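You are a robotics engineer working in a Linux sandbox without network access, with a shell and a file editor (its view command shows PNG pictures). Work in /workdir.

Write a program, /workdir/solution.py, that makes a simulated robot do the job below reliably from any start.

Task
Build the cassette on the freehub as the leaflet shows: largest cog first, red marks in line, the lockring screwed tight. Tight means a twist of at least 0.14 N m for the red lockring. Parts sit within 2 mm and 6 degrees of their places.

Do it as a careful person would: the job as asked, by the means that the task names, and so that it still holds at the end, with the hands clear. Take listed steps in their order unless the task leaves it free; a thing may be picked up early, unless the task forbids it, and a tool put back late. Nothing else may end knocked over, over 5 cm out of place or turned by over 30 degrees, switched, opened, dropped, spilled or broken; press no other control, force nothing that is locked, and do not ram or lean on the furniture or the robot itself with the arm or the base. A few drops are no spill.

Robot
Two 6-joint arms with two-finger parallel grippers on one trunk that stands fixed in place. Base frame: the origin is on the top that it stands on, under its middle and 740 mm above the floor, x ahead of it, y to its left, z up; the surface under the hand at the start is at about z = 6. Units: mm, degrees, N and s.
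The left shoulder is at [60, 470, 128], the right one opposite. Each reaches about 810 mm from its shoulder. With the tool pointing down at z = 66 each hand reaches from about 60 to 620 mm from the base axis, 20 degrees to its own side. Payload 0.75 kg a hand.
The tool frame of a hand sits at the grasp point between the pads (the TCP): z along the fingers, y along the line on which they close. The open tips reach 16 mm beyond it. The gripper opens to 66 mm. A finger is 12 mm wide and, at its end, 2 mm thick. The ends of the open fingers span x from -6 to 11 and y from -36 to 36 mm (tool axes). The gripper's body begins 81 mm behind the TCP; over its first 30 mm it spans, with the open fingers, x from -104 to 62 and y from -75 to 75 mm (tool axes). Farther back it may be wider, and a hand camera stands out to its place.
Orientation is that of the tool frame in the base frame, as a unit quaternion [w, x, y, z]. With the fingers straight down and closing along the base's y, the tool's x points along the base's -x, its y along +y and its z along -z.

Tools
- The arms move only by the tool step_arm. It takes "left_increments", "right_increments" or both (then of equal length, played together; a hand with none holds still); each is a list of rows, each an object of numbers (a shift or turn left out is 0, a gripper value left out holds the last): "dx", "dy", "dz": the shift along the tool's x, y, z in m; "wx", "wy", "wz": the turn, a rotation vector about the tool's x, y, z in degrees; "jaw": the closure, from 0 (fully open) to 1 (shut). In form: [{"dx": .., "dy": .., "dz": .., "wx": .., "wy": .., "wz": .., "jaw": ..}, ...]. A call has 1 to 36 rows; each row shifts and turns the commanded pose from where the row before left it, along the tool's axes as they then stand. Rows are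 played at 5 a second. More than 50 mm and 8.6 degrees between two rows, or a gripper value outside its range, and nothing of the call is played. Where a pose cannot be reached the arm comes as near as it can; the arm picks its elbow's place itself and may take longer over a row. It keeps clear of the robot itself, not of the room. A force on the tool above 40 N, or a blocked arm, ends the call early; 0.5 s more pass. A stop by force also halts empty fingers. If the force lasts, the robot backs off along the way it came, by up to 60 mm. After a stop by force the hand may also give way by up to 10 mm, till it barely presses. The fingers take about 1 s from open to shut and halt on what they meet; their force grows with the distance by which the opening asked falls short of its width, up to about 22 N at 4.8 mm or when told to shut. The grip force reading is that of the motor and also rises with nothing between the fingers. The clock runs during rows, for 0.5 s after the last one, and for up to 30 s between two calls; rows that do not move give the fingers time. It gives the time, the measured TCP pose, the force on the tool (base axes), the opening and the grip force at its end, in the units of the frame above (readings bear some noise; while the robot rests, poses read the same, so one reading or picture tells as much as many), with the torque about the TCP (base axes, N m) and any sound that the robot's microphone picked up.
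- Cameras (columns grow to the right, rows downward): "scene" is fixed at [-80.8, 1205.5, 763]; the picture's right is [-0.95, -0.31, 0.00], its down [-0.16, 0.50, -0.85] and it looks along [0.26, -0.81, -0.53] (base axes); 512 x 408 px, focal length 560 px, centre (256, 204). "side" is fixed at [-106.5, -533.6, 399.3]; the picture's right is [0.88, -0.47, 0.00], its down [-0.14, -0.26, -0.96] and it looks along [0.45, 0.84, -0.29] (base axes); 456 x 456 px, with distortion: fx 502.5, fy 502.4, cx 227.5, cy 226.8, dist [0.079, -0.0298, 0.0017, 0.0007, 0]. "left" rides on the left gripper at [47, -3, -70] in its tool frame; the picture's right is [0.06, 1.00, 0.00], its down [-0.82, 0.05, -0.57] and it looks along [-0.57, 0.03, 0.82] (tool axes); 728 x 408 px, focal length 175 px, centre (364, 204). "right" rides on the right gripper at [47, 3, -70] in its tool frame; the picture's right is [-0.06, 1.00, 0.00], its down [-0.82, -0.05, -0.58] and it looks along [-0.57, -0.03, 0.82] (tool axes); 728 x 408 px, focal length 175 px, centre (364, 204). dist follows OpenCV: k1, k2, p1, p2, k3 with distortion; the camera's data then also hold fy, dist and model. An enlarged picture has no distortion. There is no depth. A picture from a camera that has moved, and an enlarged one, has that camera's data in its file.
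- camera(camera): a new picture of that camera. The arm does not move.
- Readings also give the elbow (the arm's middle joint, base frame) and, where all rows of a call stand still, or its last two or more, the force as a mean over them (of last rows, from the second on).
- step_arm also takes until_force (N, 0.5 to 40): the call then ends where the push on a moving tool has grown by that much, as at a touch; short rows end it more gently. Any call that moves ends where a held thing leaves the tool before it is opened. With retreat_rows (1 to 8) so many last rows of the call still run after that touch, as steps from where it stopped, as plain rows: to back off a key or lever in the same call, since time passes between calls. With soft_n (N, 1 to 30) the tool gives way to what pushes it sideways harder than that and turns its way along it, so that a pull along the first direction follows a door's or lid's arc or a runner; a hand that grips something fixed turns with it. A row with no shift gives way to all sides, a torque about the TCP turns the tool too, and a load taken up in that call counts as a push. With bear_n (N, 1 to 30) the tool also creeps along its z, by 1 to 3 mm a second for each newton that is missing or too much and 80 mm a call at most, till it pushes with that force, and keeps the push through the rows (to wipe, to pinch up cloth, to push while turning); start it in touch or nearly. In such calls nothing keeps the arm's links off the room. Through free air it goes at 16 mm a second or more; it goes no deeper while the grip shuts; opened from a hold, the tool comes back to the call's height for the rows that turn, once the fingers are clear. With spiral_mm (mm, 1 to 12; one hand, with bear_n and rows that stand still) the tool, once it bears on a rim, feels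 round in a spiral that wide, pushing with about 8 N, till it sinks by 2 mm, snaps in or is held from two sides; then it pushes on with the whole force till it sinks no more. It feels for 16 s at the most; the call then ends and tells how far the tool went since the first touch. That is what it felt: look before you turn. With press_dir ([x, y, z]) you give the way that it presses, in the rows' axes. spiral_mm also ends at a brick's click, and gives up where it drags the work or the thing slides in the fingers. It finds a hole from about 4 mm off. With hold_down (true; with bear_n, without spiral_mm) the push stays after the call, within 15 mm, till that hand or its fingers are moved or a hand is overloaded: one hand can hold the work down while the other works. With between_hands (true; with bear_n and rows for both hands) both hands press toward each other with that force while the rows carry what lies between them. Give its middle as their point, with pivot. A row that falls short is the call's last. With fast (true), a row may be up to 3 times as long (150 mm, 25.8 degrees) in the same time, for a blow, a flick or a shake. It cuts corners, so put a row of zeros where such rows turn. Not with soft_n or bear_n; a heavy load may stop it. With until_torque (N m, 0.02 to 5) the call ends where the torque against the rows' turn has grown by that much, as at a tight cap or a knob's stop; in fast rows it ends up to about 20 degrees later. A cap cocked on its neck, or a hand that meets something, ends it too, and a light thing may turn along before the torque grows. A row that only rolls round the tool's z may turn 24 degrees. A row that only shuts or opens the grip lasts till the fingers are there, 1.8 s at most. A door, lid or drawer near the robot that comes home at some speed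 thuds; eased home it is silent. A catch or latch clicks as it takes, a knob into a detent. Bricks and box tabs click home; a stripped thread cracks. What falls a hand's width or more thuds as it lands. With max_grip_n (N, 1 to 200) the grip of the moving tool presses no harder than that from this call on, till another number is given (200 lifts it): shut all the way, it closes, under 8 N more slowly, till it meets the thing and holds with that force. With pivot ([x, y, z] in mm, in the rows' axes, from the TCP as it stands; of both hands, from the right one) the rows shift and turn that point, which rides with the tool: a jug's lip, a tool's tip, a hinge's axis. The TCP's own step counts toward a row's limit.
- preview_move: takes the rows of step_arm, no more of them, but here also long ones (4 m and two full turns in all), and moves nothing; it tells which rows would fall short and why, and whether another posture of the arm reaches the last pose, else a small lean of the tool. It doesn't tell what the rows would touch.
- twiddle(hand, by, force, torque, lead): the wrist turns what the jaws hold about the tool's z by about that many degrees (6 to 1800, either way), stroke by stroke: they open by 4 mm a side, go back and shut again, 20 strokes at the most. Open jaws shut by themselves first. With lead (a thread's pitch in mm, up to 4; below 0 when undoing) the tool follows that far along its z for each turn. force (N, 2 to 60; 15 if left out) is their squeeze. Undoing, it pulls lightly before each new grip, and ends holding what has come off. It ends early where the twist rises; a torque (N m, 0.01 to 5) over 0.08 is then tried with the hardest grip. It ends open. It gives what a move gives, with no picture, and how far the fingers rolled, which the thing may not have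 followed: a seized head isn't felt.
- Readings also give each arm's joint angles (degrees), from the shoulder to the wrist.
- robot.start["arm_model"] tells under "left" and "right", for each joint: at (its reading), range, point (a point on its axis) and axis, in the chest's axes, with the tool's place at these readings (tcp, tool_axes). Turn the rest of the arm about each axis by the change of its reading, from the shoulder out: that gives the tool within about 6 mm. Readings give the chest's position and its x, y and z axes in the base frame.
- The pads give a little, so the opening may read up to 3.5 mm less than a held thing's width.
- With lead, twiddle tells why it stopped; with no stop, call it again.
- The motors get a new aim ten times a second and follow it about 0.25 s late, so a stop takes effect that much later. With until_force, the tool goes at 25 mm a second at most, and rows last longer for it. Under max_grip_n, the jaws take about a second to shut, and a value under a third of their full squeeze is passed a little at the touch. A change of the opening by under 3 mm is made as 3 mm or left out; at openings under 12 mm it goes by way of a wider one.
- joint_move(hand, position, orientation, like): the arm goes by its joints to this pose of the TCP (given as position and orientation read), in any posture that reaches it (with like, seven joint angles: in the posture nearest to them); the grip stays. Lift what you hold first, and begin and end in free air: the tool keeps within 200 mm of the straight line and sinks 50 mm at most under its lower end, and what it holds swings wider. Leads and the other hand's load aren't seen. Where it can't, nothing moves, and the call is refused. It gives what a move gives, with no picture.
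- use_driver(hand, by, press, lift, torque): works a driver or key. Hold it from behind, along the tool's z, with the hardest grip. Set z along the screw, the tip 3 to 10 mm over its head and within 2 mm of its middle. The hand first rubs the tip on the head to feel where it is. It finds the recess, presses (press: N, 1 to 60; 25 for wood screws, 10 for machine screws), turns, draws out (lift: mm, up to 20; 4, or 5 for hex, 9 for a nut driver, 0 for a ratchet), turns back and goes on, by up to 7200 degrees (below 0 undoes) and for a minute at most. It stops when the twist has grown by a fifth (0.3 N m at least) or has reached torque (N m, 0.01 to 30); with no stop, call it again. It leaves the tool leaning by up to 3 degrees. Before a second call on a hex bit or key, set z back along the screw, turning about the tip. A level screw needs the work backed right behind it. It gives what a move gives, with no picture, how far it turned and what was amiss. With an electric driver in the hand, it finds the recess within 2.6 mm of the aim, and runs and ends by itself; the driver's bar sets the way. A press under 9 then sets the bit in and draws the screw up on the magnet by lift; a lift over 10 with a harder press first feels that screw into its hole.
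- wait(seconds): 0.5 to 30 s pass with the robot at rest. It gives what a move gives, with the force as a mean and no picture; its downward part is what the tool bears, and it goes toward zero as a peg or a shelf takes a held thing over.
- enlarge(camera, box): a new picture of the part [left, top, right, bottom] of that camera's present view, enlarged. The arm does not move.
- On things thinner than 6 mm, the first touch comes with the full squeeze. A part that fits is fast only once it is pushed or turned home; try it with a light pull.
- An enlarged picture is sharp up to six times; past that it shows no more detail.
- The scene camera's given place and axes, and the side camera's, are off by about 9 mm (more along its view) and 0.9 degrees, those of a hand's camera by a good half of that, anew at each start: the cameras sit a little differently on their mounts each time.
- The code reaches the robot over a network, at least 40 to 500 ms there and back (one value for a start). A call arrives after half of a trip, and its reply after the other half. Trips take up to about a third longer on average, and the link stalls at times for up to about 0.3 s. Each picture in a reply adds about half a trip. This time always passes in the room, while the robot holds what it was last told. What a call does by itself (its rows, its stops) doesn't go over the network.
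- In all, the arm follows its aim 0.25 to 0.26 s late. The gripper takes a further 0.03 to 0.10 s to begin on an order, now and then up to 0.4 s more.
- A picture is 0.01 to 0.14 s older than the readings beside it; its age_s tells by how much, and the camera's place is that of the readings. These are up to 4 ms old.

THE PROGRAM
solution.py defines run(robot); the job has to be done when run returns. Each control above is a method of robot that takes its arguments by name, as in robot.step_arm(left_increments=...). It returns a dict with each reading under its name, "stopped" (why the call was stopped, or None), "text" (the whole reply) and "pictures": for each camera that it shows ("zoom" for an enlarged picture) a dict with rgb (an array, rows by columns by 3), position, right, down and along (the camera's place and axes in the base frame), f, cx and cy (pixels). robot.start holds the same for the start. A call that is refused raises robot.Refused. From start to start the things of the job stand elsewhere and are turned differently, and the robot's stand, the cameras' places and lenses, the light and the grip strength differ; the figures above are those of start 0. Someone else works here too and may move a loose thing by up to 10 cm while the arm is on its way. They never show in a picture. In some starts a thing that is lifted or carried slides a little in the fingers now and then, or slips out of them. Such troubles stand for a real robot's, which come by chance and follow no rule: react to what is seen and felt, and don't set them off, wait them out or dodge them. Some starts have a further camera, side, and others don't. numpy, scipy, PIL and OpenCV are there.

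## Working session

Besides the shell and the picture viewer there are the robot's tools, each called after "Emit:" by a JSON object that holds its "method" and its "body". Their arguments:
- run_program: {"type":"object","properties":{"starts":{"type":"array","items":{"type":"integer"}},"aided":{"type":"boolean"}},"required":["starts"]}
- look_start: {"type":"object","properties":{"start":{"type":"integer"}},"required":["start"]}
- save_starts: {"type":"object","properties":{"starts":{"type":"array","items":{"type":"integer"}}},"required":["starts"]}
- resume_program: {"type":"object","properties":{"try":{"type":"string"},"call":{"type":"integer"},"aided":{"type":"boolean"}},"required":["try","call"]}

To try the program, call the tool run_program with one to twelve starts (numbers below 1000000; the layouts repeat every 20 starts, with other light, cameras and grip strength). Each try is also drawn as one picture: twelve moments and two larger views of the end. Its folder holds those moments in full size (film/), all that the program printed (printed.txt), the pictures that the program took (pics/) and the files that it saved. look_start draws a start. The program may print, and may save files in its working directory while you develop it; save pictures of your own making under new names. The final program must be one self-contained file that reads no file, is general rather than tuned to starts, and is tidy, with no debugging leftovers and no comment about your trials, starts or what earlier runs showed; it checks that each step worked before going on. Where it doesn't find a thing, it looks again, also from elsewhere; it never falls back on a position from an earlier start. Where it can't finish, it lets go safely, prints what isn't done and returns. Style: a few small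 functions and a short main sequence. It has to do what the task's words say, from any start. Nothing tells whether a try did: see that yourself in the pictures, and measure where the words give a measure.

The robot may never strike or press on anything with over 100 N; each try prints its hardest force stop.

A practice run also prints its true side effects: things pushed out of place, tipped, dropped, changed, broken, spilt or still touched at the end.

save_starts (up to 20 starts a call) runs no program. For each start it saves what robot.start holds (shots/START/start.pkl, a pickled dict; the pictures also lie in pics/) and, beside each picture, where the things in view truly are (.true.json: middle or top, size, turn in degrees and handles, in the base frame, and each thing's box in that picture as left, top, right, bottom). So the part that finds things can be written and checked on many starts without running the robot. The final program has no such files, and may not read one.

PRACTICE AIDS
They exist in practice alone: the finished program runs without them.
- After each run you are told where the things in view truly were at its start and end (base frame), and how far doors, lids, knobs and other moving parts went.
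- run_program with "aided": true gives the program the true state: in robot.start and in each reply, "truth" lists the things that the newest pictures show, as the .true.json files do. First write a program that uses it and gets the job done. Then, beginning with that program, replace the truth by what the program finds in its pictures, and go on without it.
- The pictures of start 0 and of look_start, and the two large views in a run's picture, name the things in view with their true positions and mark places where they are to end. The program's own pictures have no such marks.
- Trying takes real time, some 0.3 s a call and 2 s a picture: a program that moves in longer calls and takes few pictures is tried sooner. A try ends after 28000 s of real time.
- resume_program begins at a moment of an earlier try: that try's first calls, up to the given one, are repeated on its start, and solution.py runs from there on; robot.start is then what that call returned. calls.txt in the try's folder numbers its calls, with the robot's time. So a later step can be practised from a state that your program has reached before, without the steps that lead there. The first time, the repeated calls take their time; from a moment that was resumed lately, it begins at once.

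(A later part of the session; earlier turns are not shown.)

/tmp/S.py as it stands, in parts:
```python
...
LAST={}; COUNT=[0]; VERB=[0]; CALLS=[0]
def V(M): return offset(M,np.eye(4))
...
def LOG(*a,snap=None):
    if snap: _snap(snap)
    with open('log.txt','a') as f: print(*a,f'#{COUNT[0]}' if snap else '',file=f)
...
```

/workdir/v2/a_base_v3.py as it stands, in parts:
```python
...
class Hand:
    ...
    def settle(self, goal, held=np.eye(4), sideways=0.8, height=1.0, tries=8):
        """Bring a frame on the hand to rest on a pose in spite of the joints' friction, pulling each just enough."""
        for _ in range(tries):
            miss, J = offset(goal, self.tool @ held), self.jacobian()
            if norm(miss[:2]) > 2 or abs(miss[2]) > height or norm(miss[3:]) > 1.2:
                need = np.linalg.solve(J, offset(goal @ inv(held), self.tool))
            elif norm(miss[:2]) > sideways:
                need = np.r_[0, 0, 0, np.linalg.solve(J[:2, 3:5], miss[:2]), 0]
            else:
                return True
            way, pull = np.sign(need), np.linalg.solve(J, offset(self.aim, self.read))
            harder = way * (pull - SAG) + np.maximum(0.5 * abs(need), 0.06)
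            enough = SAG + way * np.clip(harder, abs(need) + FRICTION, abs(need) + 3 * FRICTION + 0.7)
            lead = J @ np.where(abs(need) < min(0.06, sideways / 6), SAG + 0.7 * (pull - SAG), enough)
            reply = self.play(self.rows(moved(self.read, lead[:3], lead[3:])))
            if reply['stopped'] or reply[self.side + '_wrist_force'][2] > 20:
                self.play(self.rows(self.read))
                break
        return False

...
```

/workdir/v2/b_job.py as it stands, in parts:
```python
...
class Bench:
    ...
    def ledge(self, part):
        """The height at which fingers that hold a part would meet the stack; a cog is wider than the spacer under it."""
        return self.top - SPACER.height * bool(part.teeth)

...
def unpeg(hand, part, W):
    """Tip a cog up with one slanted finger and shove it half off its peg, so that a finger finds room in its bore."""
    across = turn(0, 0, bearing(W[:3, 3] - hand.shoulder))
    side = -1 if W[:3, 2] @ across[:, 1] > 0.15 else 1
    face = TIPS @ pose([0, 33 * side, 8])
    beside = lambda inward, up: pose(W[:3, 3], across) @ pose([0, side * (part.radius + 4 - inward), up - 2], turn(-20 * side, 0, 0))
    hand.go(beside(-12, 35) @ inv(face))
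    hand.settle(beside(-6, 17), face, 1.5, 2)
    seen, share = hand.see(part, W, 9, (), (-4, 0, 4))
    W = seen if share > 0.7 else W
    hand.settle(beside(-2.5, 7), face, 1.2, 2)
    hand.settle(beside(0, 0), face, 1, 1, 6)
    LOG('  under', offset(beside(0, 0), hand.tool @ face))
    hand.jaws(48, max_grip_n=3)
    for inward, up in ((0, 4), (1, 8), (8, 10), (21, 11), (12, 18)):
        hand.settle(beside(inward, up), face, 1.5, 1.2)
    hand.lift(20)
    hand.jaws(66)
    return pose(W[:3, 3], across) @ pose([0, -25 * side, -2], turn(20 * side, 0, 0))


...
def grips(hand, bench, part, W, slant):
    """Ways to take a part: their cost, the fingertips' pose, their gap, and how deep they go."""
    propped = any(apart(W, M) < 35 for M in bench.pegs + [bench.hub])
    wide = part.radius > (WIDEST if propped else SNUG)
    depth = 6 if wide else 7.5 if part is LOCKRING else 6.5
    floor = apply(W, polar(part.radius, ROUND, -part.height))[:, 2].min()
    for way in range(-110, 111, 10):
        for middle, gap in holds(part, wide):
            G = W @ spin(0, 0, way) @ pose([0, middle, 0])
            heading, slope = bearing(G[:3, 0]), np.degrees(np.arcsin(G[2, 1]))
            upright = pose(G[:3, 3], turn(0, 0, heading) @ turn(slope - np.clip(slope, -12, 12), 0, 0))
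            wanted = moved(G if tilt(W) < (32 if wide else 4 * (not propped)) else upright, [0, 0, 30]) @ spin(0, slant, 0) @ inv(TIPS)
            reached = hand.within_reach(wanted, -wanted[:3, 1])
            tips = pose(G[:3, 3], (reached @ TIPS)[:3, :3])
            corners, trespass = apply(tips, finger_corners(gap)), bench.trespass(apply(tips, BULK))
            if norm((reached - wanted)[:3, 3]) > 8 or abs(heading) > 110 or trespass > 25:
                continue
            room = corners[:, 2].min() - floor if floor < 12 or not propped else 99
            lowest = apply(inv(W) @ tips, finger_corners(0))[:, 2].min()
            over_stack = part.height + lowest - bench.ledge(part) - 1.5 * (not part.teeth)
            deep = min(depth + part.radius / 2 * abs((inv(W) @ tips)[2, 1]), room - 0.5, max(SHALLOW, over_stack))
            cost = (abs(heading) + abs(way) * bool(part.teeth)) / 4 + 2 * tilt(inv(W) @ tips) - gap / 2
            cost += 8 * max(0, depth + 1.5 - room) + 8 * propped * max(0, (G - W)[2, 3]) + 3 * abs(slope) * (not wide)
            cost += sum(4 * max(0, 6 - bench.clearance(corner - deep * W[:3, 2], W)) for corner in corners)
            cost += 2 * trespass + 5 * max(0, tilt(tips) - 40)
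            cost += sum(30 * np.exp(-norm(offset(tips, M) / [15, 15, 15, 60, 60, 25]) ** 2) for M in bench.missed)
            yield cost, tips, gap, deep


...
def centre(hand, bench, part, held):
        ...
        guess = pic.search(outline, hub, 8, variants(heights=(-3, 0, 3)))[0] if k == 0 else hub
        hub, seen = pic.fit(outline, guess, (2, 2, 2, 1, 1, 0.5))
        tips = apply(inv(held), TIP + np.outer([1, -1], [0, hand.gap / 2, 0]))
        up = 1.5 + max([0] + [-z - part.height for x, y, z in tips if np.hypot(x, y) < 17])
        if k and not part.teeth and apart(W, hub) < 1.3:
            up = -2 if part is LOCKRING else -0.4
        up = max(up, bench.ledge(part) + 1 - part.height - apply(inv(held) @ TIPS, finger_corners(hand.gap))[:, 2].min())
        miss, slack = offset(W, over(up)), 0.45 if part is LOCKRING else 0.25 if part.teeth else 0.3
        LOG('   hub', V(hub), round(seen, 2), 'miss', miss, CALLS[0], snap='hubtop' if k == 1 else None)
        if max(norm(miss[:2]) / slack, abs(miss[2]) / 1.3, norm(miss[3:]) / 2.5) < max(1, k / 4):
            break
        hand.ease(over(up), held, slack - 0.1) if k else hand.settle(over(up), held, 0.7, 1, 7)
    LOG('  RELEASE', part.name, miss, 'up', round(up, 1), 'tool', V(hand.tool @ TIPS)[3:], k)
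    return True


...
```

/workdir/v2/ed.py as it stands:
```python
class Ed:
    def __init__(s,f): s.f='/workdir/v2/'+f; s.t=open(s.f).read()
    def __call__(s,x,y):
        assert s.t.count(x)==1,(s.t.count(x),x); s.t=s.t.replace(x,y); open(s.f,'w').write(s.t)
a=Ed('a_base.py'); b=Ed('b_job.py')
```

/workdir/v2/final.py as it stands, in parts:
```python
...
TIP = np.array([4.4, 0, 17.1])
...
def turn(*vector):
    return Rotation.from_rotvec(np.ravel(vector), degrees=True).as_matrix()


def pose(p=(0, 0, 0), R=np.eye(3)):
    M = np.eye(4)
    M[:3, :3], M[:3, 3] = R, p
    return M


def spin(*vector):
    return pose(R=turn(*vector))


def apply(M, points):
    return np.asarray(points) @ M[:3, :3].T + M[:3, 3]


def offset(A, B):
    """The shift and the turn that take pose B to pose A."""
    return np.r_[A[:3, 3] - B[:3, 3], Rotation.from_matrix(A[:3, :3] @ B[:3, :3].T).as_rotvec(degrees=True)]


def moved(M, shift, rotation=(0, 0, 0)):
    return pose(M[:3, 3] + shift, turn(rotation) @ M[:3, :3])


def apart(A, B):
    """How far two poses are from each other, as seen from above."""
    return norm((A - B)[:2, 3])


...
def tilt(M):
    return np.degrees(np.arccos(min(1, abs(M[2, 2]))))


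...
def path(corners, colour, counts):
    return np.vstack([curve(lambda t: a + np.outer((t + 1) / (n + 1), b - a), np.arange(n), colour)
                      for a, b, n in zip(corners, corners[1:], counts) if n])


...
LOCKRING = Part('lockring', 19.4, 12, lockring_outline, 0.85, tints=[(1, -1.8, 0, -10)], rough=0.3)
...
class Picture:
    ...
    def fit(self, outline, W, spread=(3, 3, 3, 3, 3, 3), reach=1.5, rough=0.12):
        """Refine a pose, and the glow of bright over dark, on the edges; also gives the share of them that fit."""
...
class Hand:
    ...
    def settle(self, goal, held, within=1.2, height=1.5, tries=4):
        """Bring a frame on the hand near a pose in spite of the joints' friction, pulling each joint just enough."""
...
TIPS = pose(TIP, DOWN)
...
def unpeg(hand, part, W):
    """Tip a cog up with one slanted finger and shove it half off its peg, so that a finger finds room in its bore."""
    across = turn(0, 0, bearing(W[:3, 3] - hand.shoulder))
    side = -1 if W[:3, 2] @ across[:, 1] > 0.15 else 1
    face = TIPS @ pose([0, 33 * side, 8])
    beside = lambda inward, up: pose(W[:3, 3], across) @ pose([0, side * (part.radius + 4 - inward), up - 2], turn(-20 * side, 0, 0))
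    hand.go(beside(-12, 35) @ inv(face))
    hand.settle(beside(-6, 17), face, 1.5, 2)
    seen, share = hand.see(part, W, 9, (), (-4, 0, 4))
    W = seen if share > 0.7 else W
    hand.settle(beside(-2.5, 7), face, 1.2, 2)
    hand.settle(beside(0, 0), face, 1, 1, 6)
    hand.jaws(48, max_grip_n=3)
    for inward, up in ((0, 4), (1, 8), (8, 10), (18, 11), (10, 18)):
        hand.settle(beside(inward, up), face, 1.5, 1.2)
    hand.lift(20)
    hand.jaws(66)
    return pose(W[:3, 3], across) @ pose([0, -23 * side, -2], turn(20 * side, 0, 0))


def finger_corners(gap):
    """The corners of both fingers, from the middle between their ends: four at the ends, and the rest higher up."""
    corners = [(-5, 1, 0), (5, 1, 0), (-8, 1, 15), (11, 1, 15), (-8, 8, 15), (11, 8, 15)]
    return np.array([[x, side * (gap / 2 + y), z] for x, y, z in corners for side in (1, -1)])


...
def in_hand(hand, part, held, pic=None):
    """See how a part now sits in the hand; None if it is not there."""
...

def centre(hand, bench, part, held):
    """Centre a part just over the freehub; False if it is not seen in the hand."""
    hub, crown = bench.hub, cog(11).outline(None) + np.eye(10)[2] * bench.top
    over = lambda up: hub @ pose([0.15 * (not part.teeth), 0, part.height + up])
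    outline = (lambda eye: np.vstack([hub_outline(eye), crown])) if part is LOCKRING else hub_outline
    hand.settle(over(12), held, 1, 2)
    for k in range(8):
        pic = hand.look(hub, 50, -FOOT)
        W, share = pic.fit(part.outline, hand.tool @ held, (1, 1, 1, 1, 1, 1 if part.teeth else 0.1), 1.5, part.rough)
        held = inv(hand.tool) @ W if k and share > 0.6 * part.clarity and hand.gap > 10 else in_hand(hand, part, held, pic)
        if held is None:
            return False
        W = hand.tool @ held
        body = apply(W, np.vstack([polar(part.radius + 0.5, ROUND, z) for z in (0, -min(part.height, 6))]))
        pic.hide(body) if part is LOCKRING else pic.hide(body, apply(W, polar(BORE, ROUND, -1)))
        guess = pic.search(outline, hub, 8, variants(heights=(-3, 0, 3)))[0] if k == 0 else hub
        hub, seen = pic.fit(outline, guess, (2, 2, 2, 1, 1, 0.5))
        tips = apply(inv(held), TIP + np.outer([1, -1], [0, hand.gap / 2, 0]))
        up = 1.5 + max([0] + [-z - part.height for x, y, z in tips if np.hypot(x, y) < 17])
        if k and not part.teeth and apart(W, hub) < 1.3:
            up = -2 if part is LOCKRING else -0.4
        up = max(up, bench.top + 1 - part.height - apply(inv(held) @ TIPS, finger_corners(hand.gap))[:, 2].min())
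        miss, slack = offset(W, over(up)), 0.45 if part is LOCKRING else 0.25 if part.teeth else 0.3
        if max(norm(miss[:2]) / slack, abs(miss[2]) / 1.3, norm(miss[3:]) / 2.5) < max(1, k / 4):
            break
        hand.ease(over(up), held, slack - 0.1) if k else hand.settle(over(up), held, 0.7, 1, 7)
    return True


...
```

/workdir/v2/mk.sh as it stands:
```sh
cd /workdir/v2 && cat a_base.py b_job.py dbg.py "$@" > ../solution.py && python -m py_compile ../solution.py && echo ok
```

```bash
cd /workdir; grep -h -E "RELEASE 1[4-9]" runs/058_start*/log.txt runs/052_start*/log.txt | awk '{for(i=1;i<=NF;i++) if($i=="up") u=$(i+1); k=$2" "(u<3?"low":"high"); n[k]++} END{for(k in n) print k, n[k]}' | sort; cd v2; python - <<'E'
from ed import *
b("if np.hypot(x, y) < 17])", "if np.hypot(x, y) < 19])")
E
cd ..; cat > /tmp/h.py <<'E'
import re,glob,numpy as np
rows=[]
for f in sorted(glob.glob('runs/05[28]_start*/log.txt')):
    L=open(f).read().split('\n')
    for i,l in enumerate(L):
        m=re.match(r'\s+RELEASE (1\d)-tooth cog \[(.*?)\] up (\S+) tool \[(.*?)\]',l)
        if m:
            seat=next(x for x in L[i:] if 'SEAT' in x); 
            j=L.index(seat,i); hung='HUNG' in L[j+1]
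            rows.append([int(m[1]),*map(float,m[2].split()),float(m[3]),hung])
R=np.array(rows); np.set_printoptions(precision=2,suppress=True,linewidth=200)
for t in range(11,20):
    r=R[R[:,0]==t]; print(t,len(r),int(r[:,-1].sum()))
print(R[R[:,-1]>0])
ok=R[(R[:,-1]==0)&(R[:,0]>13)]; print(ok.mean(0),ok.std(0))
E
python /tmp/h.py
```

```text
14-tooth low 20
15-tooth low 20
16-tooth high 18
16-tooth low 2
17-tooth high 18
17-tooth low 2
18-tooth high 20
19-tooth high 19
19-tooth low 1
11 25 6
12 20 1
13 20 0
14 20 1
15 20 4
16 20 5
17 20 9
18 20 4
19 20 5
[[12.   -0.1   0.01 -0.44 -0.08  0.26 -0.49  1.5   1.  ]
 [19.   -0.15 -0.08 -0.96  0.07  0.14 -0.1   5.1   1.  ]
 [17.   -0.06  0.13  0.02  0.13  0.08  0.36  4.9   1.  ]
 [15.   -0.02 -0.08 -0.41 -0.75  0.29  0.42  1.5   1.  ]
 [11.   -0.14 -0.07 -0.09  0.5   0.07  0.11  1.5   1.  ]
 [11.   -0.19  0.   -0.51 -0.38 -0.23  0.26  5.9   1.  ]
 [11.   -0.12 -0.13  0.81 -0.67 -0.22 -0.49  2.1   1.  ]
 [11.   -0.1   0.06 -0.24 -0.56 -0.25  0.4   2.4   1.  ]
 [11.   -0.04  0.   -0.73 -0.16  0.03  0.35  1.5   1.  ]
 [18.   -0.06  0.19  0.23 -0.34  0.08  0.12  4.7   1.  ]
 [16.   -0.04  0.    0.47 -0.56 -0.26 -0.09  6.3   1.  ]
 [15.   -0.13 -0.16 -0.3   0.51  0.69  0.13  1.5   1.  ]
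 [19.   -0.04  0.18 -0.69 -0.04  0.26  0.89  5.6   1.  ]
 [18.    0.04 -0.19  0.51 -0.19 -0.01 -0.08  6.6   1.  ]
 [17.   -0.11  0.2  -0.8  -0.26 -0.1  -0.32  6.    1.  ]
 [16.   -0.2  -0.06 -0.08  0.24  0.05  0.01  5.3   1.  ]
 [17.   -0.21 -0.13  0.69 -0.27  0.17  0.28  1.5   1.  ]
 [17.    0.11  0.02 -0.24  0.45  0.57 -0.85  4.8   1.  ]
 [16.    0.01 -0.19 -0.58 -0.22  0.26 -0.29  5.9   1.  ]
 [19.    0.01  0.13 -0.2  -0.33  0.11  0.06  5.6   1.  ]
 [18.    0.06 -0.02  0.28  0.07 -0.13 -0.04  6.3   1.  ]
 [11.    0.09 -0.04 -0.2   0.29  0.   -0.21  1.8   1.  ]
 [16.    0.06  0.15 -0.37 -0.27  0.41 -0.42  5.2   1.  ]
 [14.    0.07  0.04 -0.07  0.1   0.5   0.04  1.5   1.  ]
 [17.    0.16  0.06 -0.02 -0.4  -0.28 -0.26  5.8   1.  ]
 [17.   -0.05 -0.24  1.02 -0.03 -0.17 -0.2   6.6   1.  ]
 [16.    3.4   0.41  0.44  0.13  0.61 -0.02  1.5   1.  ]
 [19.   -0.09  0.05 -0.08 -0.28  0.25  0.47  5.6   1.  ]
 [17.    0.01  0.17  0.37 -0.01 -0.22  0.05  5.    1.  ]
 [15.   -0.01  0.16 -0.07  0.02  0.22  0.07  1.5   1.  ]
 [17.    0.22 -0.05 -0.72  0.15  0.34  0.16  6.1   1.  ]
 [15.   -0.19  0.05 -0.92 -0.23 -0.71 -0.1   1.5   1.  ]
 [17.   -0.09  0.22 -0.14  0.22  0.16 -0.39  6.3   1.  ]
 [19.    0.05  0.08 -0.14 -0.15 -0.12  0.17  6.1   1.  ]
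 [18.    0.12  0.21 -0.93 -0.09 -0.14 -0.16  5.2   1.  ]]
[16.37  0.05 -0.01 -0.34 -0.11 -0.    0.04  3.94  0.  ] [1.77 0.33 0.12 0.63 0.36 0.36 0.3  2.09 0.  ]
```

```bash
cd /workdir; cat v2/strip.py; python v2/strip.py; wc v2/final.py; awk 'length>120 {print FILENAME":"NR": "length}' v2/final.py | tr '\n' ' '; cat > /tmp/unused.py <<'E'
import ast,sys
t=ast.parse(open('/workdir/v2/final.py').read())
names=[n for n in ast.walk(t) if isinstance(n,ast.Name)]
loaded={n.id for n in names if isinstance(n.ctx,ast.Load)}|{n.attr for n in ast.walk(t) if isinstance(n,ast.Attribute) and isinstance(n.ctx,ast.Load)}
for n in ast.walk(t):
    if isinstance(n,(ast.FunctionDef,ast.ClassDef)) and n.name not in loaded: print('unused def',n.name)
    if isinstance(n,ast.Attribute) and isinstance(n.ctx,ast.Store) and n.attr not in loaded: print('unused attr',n.attr)
    if isinstance(n,ast.FunctionDef):
        st={x.id for x in ast.walk(n) if isinstance(x,ast.Name) and isinstance(x.ctx,ast.Store)}|{a.arg for a in n.args.args}
        ld={x.id for x in ast.walk(n) if isinstance(x,ast.Name) and isinstance(x.ctx,ast.Load)}
        if st-ld-{'_','self'}: print(n.name,st-ld-{'_','self'})
        if n.end_lineno-n.lineno>20: print('long',n.name,n.end_lineno-n.lineno)
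for n in t.body:
    if isinstance(n,ast.Assign):
        for x in ast.walk(n):
            if isinstance(x,ast.Name) and isinstance(x.ctx,ast.Store) and x.id not in loaded: print('unused const',x.id)
E
python /tmp/unused.py
```

```text
import re
t=open('/workdir/v2/a_base.py').read()+open('/workdir/v2/b_job.py').read()
t=''.join(l for l in t.splitlines(True) if not re.match(r'\s*(LOG|KEEP)\(',l))
t=t.replace('for attempt in range','for _ in range')
open('/workdir/v2/final.py','w').write(t)
 1030  7161 50862 v2/final.py
v2/final.py:122: 122 v2/final.py:190: 121 v2/final.py:406: 124 v2/final.py:539: 121 v2/final.py:644: 133 v2/final.py:683: 135 v2/final.py:821: 123 v2/final.py:833: 121 long grips 26
long grasp 21
centre {'seen'}
long centre 26
long tighten 22
long fit_part 23
unused def run
unused def __init__
long search 23
unused def __init__
unused def __init__
```

```bash
cd /workdir; for n in 122 190 406 539 644 683 821 833; do sed -n ${n}p v2/final.py; done
```

```text
# Clarity is the share of its outline that commonly shows; each tint weighs red, green, blue and 1 to above 0 on its face.
        """The variants of pose W, each shifted in W's plane to where its outline meets the most contrast; best first."""
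            need, pull = (np.linalg.solve(J, d) for d in (offset(goal @ inv(held), self.tool), offset(self.aim, self.read)))
        """The height at which fingers that hold a part would meet the stack; a cog is wider than the spacer under it."""
    beside = lambda inward, up: pose(W[:3, 3], across) @ pose([0, side * (part.radius + 4 - inward), up - 2], turn(-20 * side, 0, 0))
            wanted = moved(G if tilt(W) < (32 if wide else 4 * (not propped)) else upright, [0, 0, 30]) @ spin(0, slant, 0) @ inv(TIPS)
        held = inv(hand.tool) @ W if k and share > 0.6 * part.clarity and hand.gap > 10 else in_hand(hand, part, held, pic)
        up = max(up, bench.ledge(part) + 1 - part.height - apply(inv(held) @ TIPS, finger_corners(hand.gap))[:, 2].min())
```

```bash
cd /workdir/v2; cat > /tmp/e.py <<'E'
import sys; sys.path.insert(0,'/workdir/v2')
from ed import *
a("# Clarity is the share of its outline that commonly shows; each tint weighs red, green, blue and 1 to above 0 on its face.",
  "# Clarity is the share of its outline that commonly shows.\n# Each tint weighs red, green, blue and 1 to a sum that is above 0 on the part's face.")
a('"""The variants of pose W, each shifted in W\'s plane to where its outline meets the most contrast; best first."""',
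  '"""The variants of pose W, each shifted in W\'s plane to where its outline meets most contrast; best first."""')
a("""            need, pull = (np.linalg.solve(J, d) for d in (offset(goal @ inv(held), self.tool), offset(self.aim, self.read)))
""","""            need = np.linalg.solve(J, offset(goal @ inv(held), self.tool))
            pull = np.linalg.solve(J, offset(self.aim, self.read))
""")
b('"""The height at which fingers that hold a part would meet the stack; a cog is wider than the spacer under it."""',
  '"""The height at which fingers that hold a part meet the stack; a cog is wider than the spacer under it."""')
b("""    beside = lambda inward, up: pose(W[:3, 3], across) @ pose([0, side * (part.radius + 4 - inward), up - 2], turn(-20 * side, 0, 0))
""","""    lever = pose(W[:3, 3], across)
    beside = lambda inward, up: lever @ pose([0, side * (part.radius + 4 - inward), up - 2], turn(-20 * side, 0, 0))
""".replace("lever","frame"))
b("""    W = seen if share > 0.7 else W
    hand.settle(beside(-2.5, 7)""","""    frame = pose(seen[:3, 3], across) if share > 0.7 else frame
    hand.settle(beside(-2.5, 7)""")
b("    return pose(W[:3, 3], across) @ pose([0, -25 * side, -2]", "    return frame @ pose([0, -25 * side, -2]")
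b("""            wanted = moved(G if tilt(W) < (32 if wide else 4 * (not propped)) else upright, [0, 0, 30]) @ spin(0, slant, 0) @ inv(TIPS)
""","""            wanted = moved(G if square else upright, [0, 0, 30]) @ spin(0, slant, 0) @ inv(TIPS)
""")
b("""    depth = 6 if wide else 7.5 if part is LOCKRING else 6.5
""","""    square = tilt(W) < (32 if wide else 0 if propped else 4)
    depth = 6 if wide else 7.5 if part is LOCKRING else 6.5
""")
b("""        held = inv(hand.tool) @ W if k and share > 0.6 * part.clarity and hand.gap > 10 else in_hand(hand, part, held, pic)
""","""        unmoved = k and share > 0.6 * part.clarity and hand.gap > 10
        held = inv(hand.tool) @ W if unmoved else in_hand(hand, part, held, pic)
""")
b("        hub, seen = pic.fit(outline, guess, (2, 2, 2, 1, 1, 0.5))\n", "        hub = pic.fit(outline, guess, (2, 2, 2, 1, 1, 0.5))[0]\n")
b("LOG('   hub', V(hub), round(seen, 2), 'miss'", "LOG('   hub', V(hub), round(LAST['q'], 2), 'miss'")
b("""        tips = apply(inv(held), TIP + np.outer([1, -1], [0, hand.gap / 2, 0]))
        up = 1.5 + max([0] + [-z - part.height for x, y, z in tips if np.hypot(x, y) < 19])
        if k and not part.teeth and apart(W, hub) < 1.3:
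            up = -2 if part is LOCKRING else -0.4
        up = max(up, bench.ledge(part) + 1 - part.height - apply(inv(held) @ TIPS, finger_corners(hand.gap))[:, 2].min())
""","""        up = headroom(bench, part, held, hand.gap, k and apart(W, hub) < 1.3)
""")
b('''def centre(hand, bench, part, held):''','''def headroom(bench, part, held, gap, centred):
    """How high over the freehub's top to hold a part, so that the fingers meet neither its rim nor the stack."""
    tips = apply(inv(held), TIP + np.outer([1, -1], [0, gap / 2, 0]))
    up = 1.5 + max([0] + [-z - part.height for x, y, z in tips if np.hypot(x, y) < 19])
    if centred and not part.teeth:
        up = -2 if part is LOCKRING else -0.4
    lowest = apply(inv(held) @ TIPS, finger_corners(gap))[:, 2].min()
    return max(up, bench.ledge(part) + 1 - part.height - lowest)


def centre(hand, bench, part, held):''')
E
python /tmp/e.py; python strip.py; python /tmp/unused.py; awk 'length>120 {print NR": "length}' final.py; sh mk.sh
```

```text
long grips 27
long grasp 21
long centre 23
long tighten 22
long fit_part 23
unused def run
unused def __init__
long search 23
unused def __init__
unused def __init__
ok
```

Emit:
{"method": "run_program", "body": {"starts": [80,81,82,83,84,85,86,87,88,89]}}

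```text
start 80: the program ran to its end; ended at 2923 s after 1793 calls; force stops 0; side effects: none; picture: runs/061_start80/film.png
truly, at the start (base frame, mm): gold base shim middle [295.0, 30.0, 21.0], turned -90.0 degrees; nineteen-tooth cog middle [245.0, 355.0, 21.0], turned -98.0 degrees; black cog spacer middle [225.0, 100.0, 21.0], turned -90.0 degrees; eighteen-tooth cog middle [455.0, 145.0, 21.0], turned -91.0 degrees; black cog spacer middle [225.0, 30.0, 21.0], turned -90.0 degrees; seventeen-tooth cog middle [350.0, 465.0, 21.0], turned -84.0 degrees; black cog spacer middle [225.0, -40.0, 21.0], turned -90.0 degrees; sixteen-tooth cog middle [455.0, 355.0, 21.0], turned -94.0 degrees; black cog spacer middle [295.0, 100.0, 21.0], turned -90.0 degrees; fifteen-tooth cog middle [455.0, 45.0, 21.0], turned -87.0 degrees; black cog spacer middle [295.0, -40.0, 21.0], turned -90.0 degrees; fourteen-tooth cog middle [455.0, 465.0, 21.0], turned -97.0 degrees; black cog spacer middle [365.0, 100.0, 21.0], turned -90.0 degrees; thirteen-tooth cog middle [245.0, 465.0, 21.0], turned -90.0 degrees; black cog spacer middle [365.0, 30.0, 21.0], turned -90.0 degrees; twelve-tooth cog middle [350.0, 355.0, 21.0], turned -83.0 degrees
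truly, at the end (base frame, mm): gold base shim middle [310.0, 215.0, 35.0], turned -94.0 degrees; nineteen-tooth cog middle [310.0, 215.0, 37.0], turned -90.0 degrees; black cog spacer middle [310.0, 215.0, 39.0], turned -94.0 degrees; eighteen-tooth cog middle [310.0, 215.0, 41.0], turned -90.0 degrees; black cog spacer middle [310.0, 216.0, 43.0], turned -95.0 degrees; seventeen-tooth cog middle [310.0, 215.0, 45.0], turned -90.0 degrees; black cog spacer middle [310.0, 215.0, 47.0], turned -92.0 degrees; sixteen-tooth cog middle [310.0, 215.0, 49.0], turned -90.0 degrees; black cog spacer middle [310.0, 215.0, 51.0], turned -91.0 degrees; fifteen-tooth cog middle [310.0, 215.0, 53.0], turned -90.0 degrees; black cog spacer middle [310.0, 215.0, 55.0], turned -75.0 degrees; fourteen-tooth cog middle [310.0, 215.0, 57.0], turned -90.0 degrees; black cog spacer middle [310.0, 215.0, 59.0], turned -89.0 degrees; thirteen-tooth cog middle [310.0, 215.0, 61.0], turned -90.0 degrees; black cog spacer middle [310.0, 215.0, 63.0], turned -89.0 degrees; twelve-tooth cog middle [310.0, 215.0, 66.0], turned -90.0 degrees

start 81: the program ran to its end; ended at 3042 s after 1815 calls; force stops 0; side effects: none; picture: runs/061_start81/film.png
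truly, at the start (base frame, mm): gold base shim middle [295.0, -20.0, 21.0], turned -90.0 degrees; nineteen-tooth cog middle [245.0, 305.0, 21.0], turned -98.0 degrees; black cog spacer middle [225.0, 50.0, 21.0], turned -90.0 degrees; eighteen-tooth cog middle [455.0, 95.0, 21.0], turned -91.0 degrees; black cog spacer middle [225.0, -20.0, 21.0], turned -90.0 degrees; seventeen-tooth cog middle [350.0, 415.0, 21.0], turned -84.0 degrees; black cog spacer middle [225.0, -90.0, 21.0], turned -90.0 degrees; sixteen-tooth cog middle [455.0, 305.0, 21.0], turned -94.0 degrees; black cog spacer middle [295.0, 50.0, 21.0], turned -90.0 degrees; fifteen-tooth cog middle [455.0, -5.0, 21.0], turned -87.0 degrees; black cog spacer middle [295.0, -90.0, 21.0], turned -90.0 degrees; fourteen-tooth cog middle [455.0, 415.0, 21.0], turned -97.0 degrees; black cog spacer middle [365.0, 50.0, 21.0], turned -90.0 degrees; thirteen-tooth cog middle [245.0, 415.0, 21.0], turned -90.0 degrees; black cog spacer middle [365.0, -20.0, 21.0], turned -90.0 degrees; twelve-tooth cog middle [350.0, 305.0, 21.0], turned -83.0 degrees
truly, at the end (base frame, mm): gold base shim middle [310.0, 165.0, 35.0], turned -96.0 degrees; nineteen-tooth cog middle [310.0, 165.0, 37.0], turned -91.0 degrees; black cog spacer middle [310.0, 165.0, 39.0], turned -93.0 degrees; eighteen-tooth cog middle [310.0, 165.0, 41.0], turned -90.0 degrees; black cog spacer middle [310.0, 165.0, 43.0], turned -95.0 degrees; seventeen-tooth cog middle [310.0, 165.0, 45.0], turned -90.0 degrees; black cog spacer middle [310.0, 166.0, 47.0], turned -55.0 degrees; sixteen-tooth cog middle [310.0, 165.0, 49.0], turned -90.0 degrees; black cog spacer middle [310.0, 165.0, 51.0], turned -100.0 degrees; fifteen-tooth cog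 middle [310.0, 165.0, 53.0], turned -90.0 degrees; black cog spacer middle [310.0, 165.0, 55.0], turned -37.0 degrees; fourteen-tooth cog middle [310.0, 165.0, 57.0], turned -90.0 degrees; black cog spacer middle [310.0, 165.0, 59.0], turned -99.0 degrees; thirteen-tooth cog middle [310.0, 165.0, 61.0], turned -90.0 degrees; black cog spacer middle [310.0, 165.0, 63.0], turned -72.0 degrees; twelve-tooth cog middle [310.0, 165.0, 66.0], turned -90.0 degrees

start 82: the program ran to its end; ended at 2047 s after 1481 calls; force stops 0; side effects: none; picture: runs/061_start82/film.png
truly, at the start (base frame, mm): gold base shim middle [295.0, 30.0, 21.0], turned -90.0 degrees; nineteen-tooth cog middle [245.0, 355.0, 21.0], turned -98.0 degrees; black cog spacer middle [225.0, 100.0, 21.0], turned -90.0 degrees; eighteen-tooth cog middle [455.0, 145.0, 21.0], turned -91.0 degrees; black cog spacer middle [225.0, 30.0, 21.0], turned -90.0 degrees; seventeen-tooth cog middle [350.0, 465.0, 21.0], turned -84.0 degrees; black cog spacer middle [225.0, -40.0, 21.0], turned -90.0 degrees; sixteen-tooth cog middle [455.0, 355.0, 21.0], turned -94.0 degrees; black cog spacer middle [295.0, 100.0, 21.0], turned -90.0 degrees; fifteen-tooth cog middle [455.0, 45.0, 21.0], turned -87.0 degrees; black cog spacer middle [295.0, -40.0, 21.0], turned -90.0 degrees; fourteen-tooth cog middle [455.0, 465.0, 21.0], turned -97.0 degrees; black cog spacer middle [365.0, 100.0, 21.0], turned -90.0 degrees; thirteen-tooth cog middle [245.0, 465.0, 21.0], turned -90.0 degrees; black cog spacer middle [365.0, 30.0, 21.0], turned -90.0 degrees; twelve-tooth cog middle [350.0, 355.0, 21.0], turned -83.0 degrees
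truly, at the end (base frame, mm): gold base shim middle [310.0, 215.0, 35.0], turned -92.0 degrees; nineteen-tooth cog middle [310.0, 215.0, 37.0], turned -91.0 degrees; black cog spacer middle [310.0, 215.0, 39.0], turned -94.0 degrees; eighteen-tooth cog middle [310.0, 215.0, 41.0], turned -90.0 degrees; black cog spacer middle [310.0, 215.0, 43.0], turned -92.0 degrees; seventeen-tooth cog middle [310.0, 215.0, 45.0], turned -91.0 degrees; black cog spacer middle [310.0, 215.0, 47.0], turned -94.0 degrees; sixteen-tooth cog middle [310.0, 215.0, 49.0], turned -90.0 degrees; black cog spacer middle [310.0, 215.0, 51.0], turned -94.0 degrees; fifteen-tooth cog middle [310.0, 215.0, 53.0], turned -90.0 degrees; black cog spacer middle [310.0, 215.0, 55.0], turned -80.0 degrees; fourteen-tooth cog middle [310.0, 215.0, 57.0], turned -90.0 degrees; black cog spacer middle [310.0, 215.0, 59.0], turned -91.0 degrees; thirteen-tooth cog middle [310.0, 215.0, 61.0], turned -91.0 degrees; black cog spacer middle [310.0, 215.0, 63.0], turned -93.0 degrees; twelve-tooth cog middle [310.0, 215.0, 66.0], turned -90.0 degrees

start 83: the program ran to its end; ended at 1932 s after 1417 calls; force stops 0; side effects: none; picture: runs/061_start83/film.png
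truly, at the start (base frame, mm): gold base shim middle [295.0, -20.0, 21.0], turned -90.0 degrees; nineteen-tooth cog middle [245.0, 305.0, 21.0], turned -98.0 degrees; black cog spacer middle [225.0, 50.0, 21.0], turned -90.0 degrees; eighteen-tooth cog middle [455.0, 95.0, 21.0], turned -91.0 degrees; black cog spacer middle [225.0, -20.0, 21.0], turned -90.0 degrees; seventeen-tooth cog middle [350.0, 415.0, 21.0], turned -84.0 degrees; black cog spacer middle [225.0, -90.0, 21.0], turned -90.0 degrees; sixteen-tooth cog middle [455.0, 305.0, 21.0], turned -94.0 degrees; black cog spacer middle [295.0, 50.0, 21.0], turned -90.0 degrees; fifteen-tooth cog middle [455.0, -5.0, 21.0], turned -87.0 degrees; black cog spacer middle [295.0, -90.0, 21.0], turned -90.0 degrees; fourteen-tooth cog middle [455.0, 415.0, 21.0], turned -97.0 degrees; black cog spacer middle [365.0, 50.0, 21.0], turned -90.0 degrees; thirteen-tooth cog middle [245.0, 415.0, 21.0], turned -90.0 degrees; black cog spacer middle [365.0, -20.0, 21.0], turned -90.0 degrees; twelve-tooth cog middle [350.0, 305.0, 21.0], turned -83.0 degrees
truly, at the end (base frame, mm): gold base shim middle [310.0, 165.0, 35.0], turned -97.0 degrees; nineteen-tooth cog middle [310.0, 165.0, 37.0], turned -89.0 degrees; black cog spacer middle [310.0, 165.0, 39.0], turned -93.0 degrees; eighteen-tooth cog middle [310.0, 165.0, 41.0], turned -89.0 degrees; black cog spacer middle [310.0, 165.0, 43.0], turned -90.0 degrees; seventeen-tooth cog middle [310.0, 165.0, 45.0], turned -90.0 degrees; black cog spacer middle [310.0, 165.0, 47.0], turned -53.0 degrees; sixteen-tooth cog middle [310.0, 165.0, 49.0], turned -90.0 degrees; black cog spacer middle [310.0, 165.0, 51.0], turned -92.0 degrees; fifteen-tooth cog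 middle [310.0, 165.0, 53.0], turned -90.0 degrees; black cog spacer middle [310.0, 165.0, 55.0], turned -36.0 degrees; fourteen-tooth cog middle [310.0, 165.0, 57.0], turned -90.0 degrees; black cog spacer middle [311.0, 165.0, 59.0], turned -92.0 degrees; thirteen-tooth cog middle [310.0, 165.0, 61.0], turned -90.0 degrees; black cog spacer middle [310.0, 165.0, 63.0], turned -70.0 degrees; twelve-tooth cog middle [310.0, 165.0, 66.0], turned -90.0 degrees

start 84: the program ran to its end; ended at 2501 s after 1631 calls; force stops 0; side effects: none; picture: runs/061_start84/film.png
truly, at the start (base frame, mm): gold base shim middle [295.0, 30.0, 21.0], turned -90.0 degrees; nineteen-tooth cog middle [245.0, 355.0, 21.0], turned -98.0 degrees; black cog spacer middle [225.0, 100.0, 21.0], turned -90.0 degrees; eighteen-tooth cog middle [455.0, 145.0, 21.0], turned -91.0 degrees; black cog spacer middle [225.0, 30.0, 21.0], turned -90.0 degrees; seventeen-tooth cog middle [350.0, 465.0, 21.0], turned -84.0 degrees; black cog spacer middle [225.0, -40.0, 21.0], turned -90.0 degrees; sixteen-tooth cog middle [455.0, 355.0, 21.0], turned -94.0 degrees; black cog spacer middle [295.0, 100.0, 21.0], turned -90.0 degrees; fifteen-tooth cog middle [455.0, 45.0, 21.0], turned -87.0 degrees; black cog spacer middle [295.0, -40.0, 21.0], turned -90.0 degrees; fourteen-tooth cog middle [455.0, 465.0, 21.0], turned -97.0 degrees; black cog spacer middle [365.0, 100.0, 21.0], turned -90.0 degrees; thirteen-tooth cog middle [245.0, 465.0, 21.0], turned -90.0 degrees; black cog spacer middle [365.0, 30.0, 21.0], turned -90.0 degrees; twelve-tooth cog middle [350.0, 355.0, 21.0], turned -83.0 degrees
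truly, at the end (base frame, mm): gold base shim middle [310.0, 215.0, 35.0], turned -84.0 degrees; nineteen-tooth cog middle [310.0, 215.0, 37.0], turned -90.0 degrees; black cog spacer middle [310.0, 215.0, 39.0], turned -96.0 degrees; eighteen-tooth cog middle [310.0, 215.0, 41.0], turned -90.0 degrees; black cog spacer middle [310.0, 215.0, 43.0], turned -100.0 degrees; seventeen-tooth cog middle [310.0, 215.0, 45.0], turned -90.0 degrees; black cog spacer middle [310.0, 215.0, 47.0], turned -100.0 degrees; sixteen-tooth cog middle [310.0, 215.0, 49.0], turned -90.0 degrees; black cog spacer middle [310.0, 215.0, 51.0], turned -97.0 degrees; fifteen-tooth cog middle [310.0, 215.0, 53.0], turned -90.0 degrees; black cog spacer middle [310.0, 215.0, 55.0], turned -80.0 degrees; fourteen-tooth cog middle [310.0, 215.0, 57.0], turned -90.0 degrees; black cog spacer middle [310.0, 215.0, 59.0], turned -91.0 degrees; thirteen-tooth cog middle [310.0, 215.0, 61.0], turned -90.0 degrees; black cog spacer middle [310.0, 215.0, 63.0], turned -91.0 degrees; twelve-tooth cog middle [310.0, 215.0, 66.0], turned -89.0 degrees

start 85: the program ran to its end; ended at 2234 s after 1641 calls; force stops 0; side effects: none; picture: runs/061_start85/film.png
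truly, at the start (base frame, mm): gold base shim middle [295.0, 30.0, 21.0], turned -90.0 degrees; nineteen-tooth cog middle [245.0, 355.0, 21.0], turned -98.0 degrees; black cog spacer middle [225.0, 100.0, 21.0], turned -90.0 degrees; eighteen-tooth cog middle [455.0, 145.0, 21.0], turned -91.0 degrees; black cog spacer middle [225.0, 30.0, 21.0], turned -90.0 degrees; seventeen-tooth cog middle [350.0, 465.0, 21.0], turned -84.0 degrees; black cog spacer middle [225.0, -40.0, 21.0], turned -90.0 degrees; sixteen-tooth cog middle [455.0, 355.0, 21.0], turned -94.0 degrees; black cog spacer middle [295.0, 100.0, 21.0], turned -90.0 degrees; fifteen-tooth cog middle [455.0, 45.0, 21.0], turned -87.0 degrees; black cog spacer middle [295.0, -40.0, 21.0], turned -90.0 degrees; fourteen-tooth cog middle [455.0, 465.0, 21.0], turned -97.0 degrees; black cog spacer middle [365.0, 100.0, 21.0], turned -90.0 degrees; thirteen-tooth cog middle [245.0, 465.0, 21.0], turned -90.0 degrees; black cog spacer middle [365.0, 30.0, 21.0], turned -90.0 degrees; twelve-tooth cog middle [350.0, 355.0, 21.0], turned -83.0 degrees
truly, at the end (base frame, mm): gold base shim middle [310.0, 215.0, 35.0], turned -86.0 degrees; nineteen-tooth cog middle [310.0, 215.0, 37.0], turned -90.0 degrees; black cog spacer middle [310.0, 215.0, 39.0], turned -96.0 degrees; eighteen-tooth cog middle [310.0, 215.0, 41.0], turned -90.0 degrees; black cog spacer middle [310.0, 215.0, 43.0], turned -91.0 degrees; seventeen-tooth cog middle [310.0, 215.0, 45.0], turned -91.0 degrees; black cog spacer middle [310.0, 215.0, 47.0], turned -91.0 degrees; sixteen-tooth cog middle [310.0, 215.0, 49.0], turned -90.0 degrees; black cog spacer middle [310.0, 215.0, 51.0], turned -99.0 degrees; fifteen-tooth cog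 middle [310.0, 215.0, 53.0], turned -90.0 degrees; black cog spacer middle [310.0, 215.0, 55.0], turned -72.0 degrees; fourteen-tooth cog middle [310.0, 215.0, 57.0], turned -90.0 degrees; black cog spacer middle [310.0, 215.0, 59.0], turned -96.0 degrees; thirteen-tooth cog middle [310.0, 215.0, 61.0], turned -90.0 degrees; black cog spacer middle [310.0, 215.0, 63.0], turned -91.0 degrees; twelve-tooth cog middle [310.0, 215.0, 66.0], turned -90.0 degrees

start 86: the program ran to its end; ended at 2662 s after 1545 calls; force stops 0; side effects: none; picture: runs/061_start86/film.png
truly, at the start (base frame, mm): gold base shim middle [295.0, 30.0, 21.0], turned -90.0 degrees; nineteen-tooth cog middle [245.0, 355.0, 21.0], turned -98.0 degrees; black cog spacer middle [225.0, 100.0, 21.0], turned -90.0 degrees; eighteen-tooth cog middle [455.0, 145.0, 21.0], turned -91.0 degrees; black cog spacer middle [225.0, 30.0, 21.0], turned -90.0 degrees; seventeen-tooth cog middle [350.0, 465.0, 21.0], turned -84.0 degrees; black cog spacer middle [225.0, -40.0, 21.0], turned -90.0 degrees; sixteen-tooth cog middle [455.0, 355.0, 21.0], turned -94.0 degrees; black cog spacer middle [295.0, 100.0, 21.0], turned -90.0 degrees; fifteen-tooth cog middle [455.0, 45.0, 21.0], turned -87.0 degrees; black cog spacer middle [295.0, -40.0, 21.0], turned -90.0 degrees; fourteen-tooth cog middle [455.0, 465.0, 21.0], turned -97.0 degrees; black cog spacer middle [365.0, 100.0, 21.0], turned -90.0 degrees; thirteen-tooth cog middle [245.0, 465.0, 21.0], turned -90.0 degrees; black cog spacer middle [365.0, 30.0, 21.0], turned -90.0 degrees; twelve-tooth cog middle [350.0, 355.0, 21.0], turned -83.0 degrees
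truly, at the end (base frame, mm): gold base shim middle [310.0, 215.0, 35.0], turned -96.0 degrees; nineteen-tooth cog middle [310.0, 215.0, 37.0], turned -90.0 degrees; black cog spacer middle [311.0, 215.0, 39.0], turned -95.0 degrees; eighteen-tooth cog middle [310.0, 215.0, 41.0], turned -90.0 degrees; black cog spacer middle [310.0, 215.0, 43.0], turned -95.0 degrees; seventeen-tooth cog middle [310.0, 215.0, 45.0], turned -90.0 degrees; black cog spacer middle [310.0, 215.0, 47.0], turned -91.0 degrees; sixteen-tooth cog middle [310.0, 215.0, 49.0], turned -90.0 degrees; black cog spacer middle [310.0, 215.0, 51.0], turned -91.0 degrees; fifteen-tooth cog middle [310.0, 215.0, 53.0], turned -91.0 degrees; black cog spacer middle [310.0, 215.0, 55.0], turned -77.0 degrees; fourteen-tooth cog middle [310.0, 215.0, 57.0], turned -90.0 degrees; black cog spacer middle [310.0, 215.0, 59.0], turned -89.0 degrees; thirteen-tooth cog middle [310.0, 215.0, 61.0], turned -90.0 degrees; black cog spacer middle [310.0, 215.0, 63.0], turned -91.0 degrees; twelve-tooth cog middle [310.0, 215.0, 66.0], turned -90.0 degrees

start 87: the program ran to its end; ended at 2370 s after 1583 calls; force stops 0; side effects: none; picture: runs/061_start87/film.png
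truly, at the start (base frame, mm): gold base shim middle [295.0, 30.0, 21.0], turned -90.0 degrees; nineteen-tooth cog middle [245.0, 355.0, 21.0], turned -98.0 degrees; black cog spacer middle [225.0, 100.0, 21.0], turned -90.0 degrees; eighteen-tooth cog middle [455.0, 145.0, 21.0], turned -91.0 degrees; black cog spacer middle [225.0, 30.0, 21.0], turned -90.0 degrees; seventeen-tooth cog middle [350.0, 465.0, 21.0], turned -84.0 degrees; black cog spacer middle [225.0, -40.0, 21.0], turned -90.0 degrees; sixteen-tooth cog middle [455.0, 355.0, 21.0], turned -94.0 degrees; black cog spacer middle [295.0, 100.0, 21.0], turned -90.0 degrees; fifteen-tooth cog middle [455.0, 45.0, 21.0], turned -87.0 degrees; black cog spacer middle [295.0, -40.0, 21.0], turned -90.0 degrees; fourteen-tooth cog middle [455.0, 465.0, 21.0], turned -97.0 degrees; black cog spacer middle [365.0, 100.0, 21.0], turned -90.0 degrees; thirteen-tooth cog middle [245.0, 465.0, 21.0], turned -90.0 degrees; black cog spacer middle [365.0, 30.0, 21.0], turned -90.0 degrees; twelve-tooth cog middle [350.0, 355.0, 21.0], turned -83.0 degrees
truly, at the end (base frame, mm): gold base shim middle [310.0, 215.0, 35.0], turned -94.0 degrees; nineteen-tooth cog middle [310.0, 215.0, 37.0], turned -90.0 degrees; black cog spacer middle [310.0, 215.0, 39.0], turned -96.0 degrees; eighteen-tooth cog middle [310.0, 215.0, 41.0], turned -90.0 degrees; black cog spacer middle [310.0, 215.0, 43.0], turned -90.0 degrees; seventeen-tooth cog middle [310.0, 215.0, 45.0], turned -90.0 degrees; black cog spacer middle [310.0, 215.0, 47.0], turned -92.0 degrees; sixteen-tooth cog middle [310.0, 215.0, 49.0], turned -90.0 degrees; black cog spacer middle [310.0, 215.0, 51.0], turned -95.0 degrees; fifteen-tooth cog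 middle [310.0, 215.0, 53.0], turned -89.0 degrees; black cog spacer middle [310.0, 215.0, 55.0], turned -76.0 degrees; fourteen-tooth cog middle [310.0, 215.0, 57.0], turned -90.0 degrees; black cog spacer middle [310.0, 215.0, 59.0], turned -90.0 degrees; thirteen-tooth cog middle [310.0, 215.0, 61.0], turned -91.0 degrees; black cog spacer middle [310.0, 215.0, 63.0], turned -89.0 degrees; twelve-tooth cog middle [310.0, 215.0, 66.0], turned -90.0 degrees

start 88: the program ran to its end; ended at 2668 s after 1597 calls; force stops 2, the hardest at 52 N; side effects: none; picture: runs/061_start88/film.png
truly, at the start (base frame, mm): gold base shim middle [245.0, 30.0, 21.0], turned -90.0 degrees; nineteen-tooth cog middle [195.0, 355.0, 21.0], turned -98.0 degrees; black cog spacer middle [175.0, 100.0, 21.0], turned -90.0 degrees; eighteen-tooth cog middle [405.0, 145.0, 21.0], turned -91.0 degrees; black cog spacer middle [175.0, 30.0, 21.0], turned -90.0 degrees; seventeen-tooth cog middle [300.0, 465.0, 21.0], turned -84.0 degrees; black cog spacer middle [175.0, -40.0, 21.0], turned -90.0 degrees; sixteen-tooth cog middle [405.0, 355.0, 21.0], turned -94.0 degrees; black cog spacer middle [245.0, 100.0, 21.0], turned -90.0 degrees; fifteen-tooth cog middle [405.0, 45.0, 21.0], turned -87.0 degrees; black cog spacer middle [245.0, -40.0, 21.0], turned -90.0 degrees; fourteen-tooth cog middle [405.0, 465.0, 21.0], turned -97.0 degrees; black cog spacer middle [315.0, 100.0, 21.0], turned -90.0 degrees; thirteen-tooth cog middle [195.0, 465.0, 21.0], turned -90.0 degrees; black cog spacer middle [315.0, 30.0, 21.0], turned -90.0 degrees; twelve-tooth cog middle [300.0, 355.0, 21.0], turned -83.0 degrees
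truly, at the end (base frame, mm): gold base shim middle [260.0, 215.0, 35.0], turned -93.0 degrees; nineteen-tooth cog middle [260.0, 215.0, 37.0], turned -90.0 degrees; black cog spacer middle [259.0, 215.0, 39.0], turned -96.0 degrees; eighteen-tooth cog middle [260.0, 215.0, 41.0], turned -91.0 degrees; black cog spacer middle [260.0, 215.0, 43.0], turned -91.0 degrees; seventeen-tooth cog middle [260.0, 215.0, 45.0], turned -90.0 degrees; black cog spacer middle [261.0, 215.0, 47.0], turned -92.0 degrees; sixteen-tooth cog middle [260.0, 215.0, 49.0], turned -90.0 degrees; black cog spacer middle [260.0, 215.0, 51.0], turned -95.0 degrees; fifteen-tooth cog middle [260.0, 215.0, 53.0], turned -90.0 degrees; black cog spacer middle [260.0, 215.0, 55.0], turned -92.0 degrees; fourteen-tooth cog middle [260.0, 215.0, 57.0], turned -91.0 degrees; black cog spacer middle [260.0, 215.0, 59.0], turned -92.0 degrees; thirteen-tooth cog middle [260.0, 215.0, 61.0], turned -90.0 degrees; black cog spacer middle [260.0, 215.0, 63.0], turned -92.0 degrees; twelve-tooth cog middle [260.0, 215.0, 66.0], turned -89.0 degrees

start 89: the program ran to its end; ended at 1964 s after 1346 calls; force stops 6, the hardest at 59 N; side effects: none; picture: runs/061_start89/film.png
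truly, at the start (base frame, mm): gold base shim middle [295.0, 30.0, 21.0], turned -90.0 degrees; nineteen-tooth cog middle [245.0, 355.0, 21.0], turned -98.0 degrees; black cog spacer middle [225.0, 100.0, 21.0], turned -90.0 degrees; eighteen-tooth cog middle [455.0, 145.0, 21.0], turned -91.0 degrees; black cog spacer middle [225.0, 30.0, 21.0], turned -90.0 degrees; seventeen-tooth cog middle [350.0, 465.0, 21.0], turned -84.0 degrees; black cog spacer middle [225.0, -40.0, 21.0], turned -90.0 degrees; sixteen-tooth cog middle [455.0, 355.0, 21.0], turned -94.0 degrees; black cog spacer middle [295.0, 100.0, 21.0], turned -90.0 degrees; fifteen-tooth cog middle [455.0, 45.0, 21.0], turned -87.0 degrees; black cog spacer middle [295.0, -40.0, 21.0], turned -90.0 degrees; fourteen-tooth cog middle [455.0, 465.0, 21.0], turned -97.0 degrees; black cog spacer middle [365.0, 100.0, 21.0], turned -90.0 degrees; thirteen-tooth cog middle [245.0, 465.0, 21.0], turned -90.0 degrees; black cog spacer middle [365.0, 30.0, 21.0], turned -90.0 degrees; twelve-tooth cog middle [350.0, 355.0, 21.0], turned -83.0 degrees
truly, at the end (base frame, mm): gold base shim middle [310.0, 215.0, 35.0], turned -88.0 degrees; nineteen-tooth cog middle [310.0, 215.0, 37.0], turned -90.0 degrees; black cog spacer middle [310.0, 215.0, 39.0], turned -96.0 degrees; eighteen-tooth cog middle [310.0, 215.0, 41.0], turned -90.0 degrees; black cog spacer middle [311.0, 215.0, 43.0], turned -94.0 degrees; seventeen-tooth cog middle [310.0, 215.0, 45.0], turned -90.0 degrees; black cog spacer middle [310.0, 215.0, 47.0], turned -95.0 degrees; sixteen-tooth cog middle [310.0, 215.0, 49.0], turned -90.0 degrees; black cog spacer middle [310.0, 215.0, 51.0], turned -90.0 degrees; fifteen-tooth cog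 middle [310.0, 215.0, 53.0], turned -90.0 degrees; black cog spacer middle [310.0, 215.0, 55.0], turned -74.0 degrees; fourteen-tooth cog middle [310.0, 215.0, 57.0], turned -90.0 degrees; black cog spacer middle [310.0, 215.0, 59.0], turned -98.0 degrees; thirteen-tooth cog middle [310.0, 215.0, 61.0], turned -90.0 degrees; black cog spacer middle [310.0, 215.0, 63.0], turned -89.0 degrees; twelve-tooth cog middle [310.0, 215.0, 66.0], turned -89.0 degrees
```

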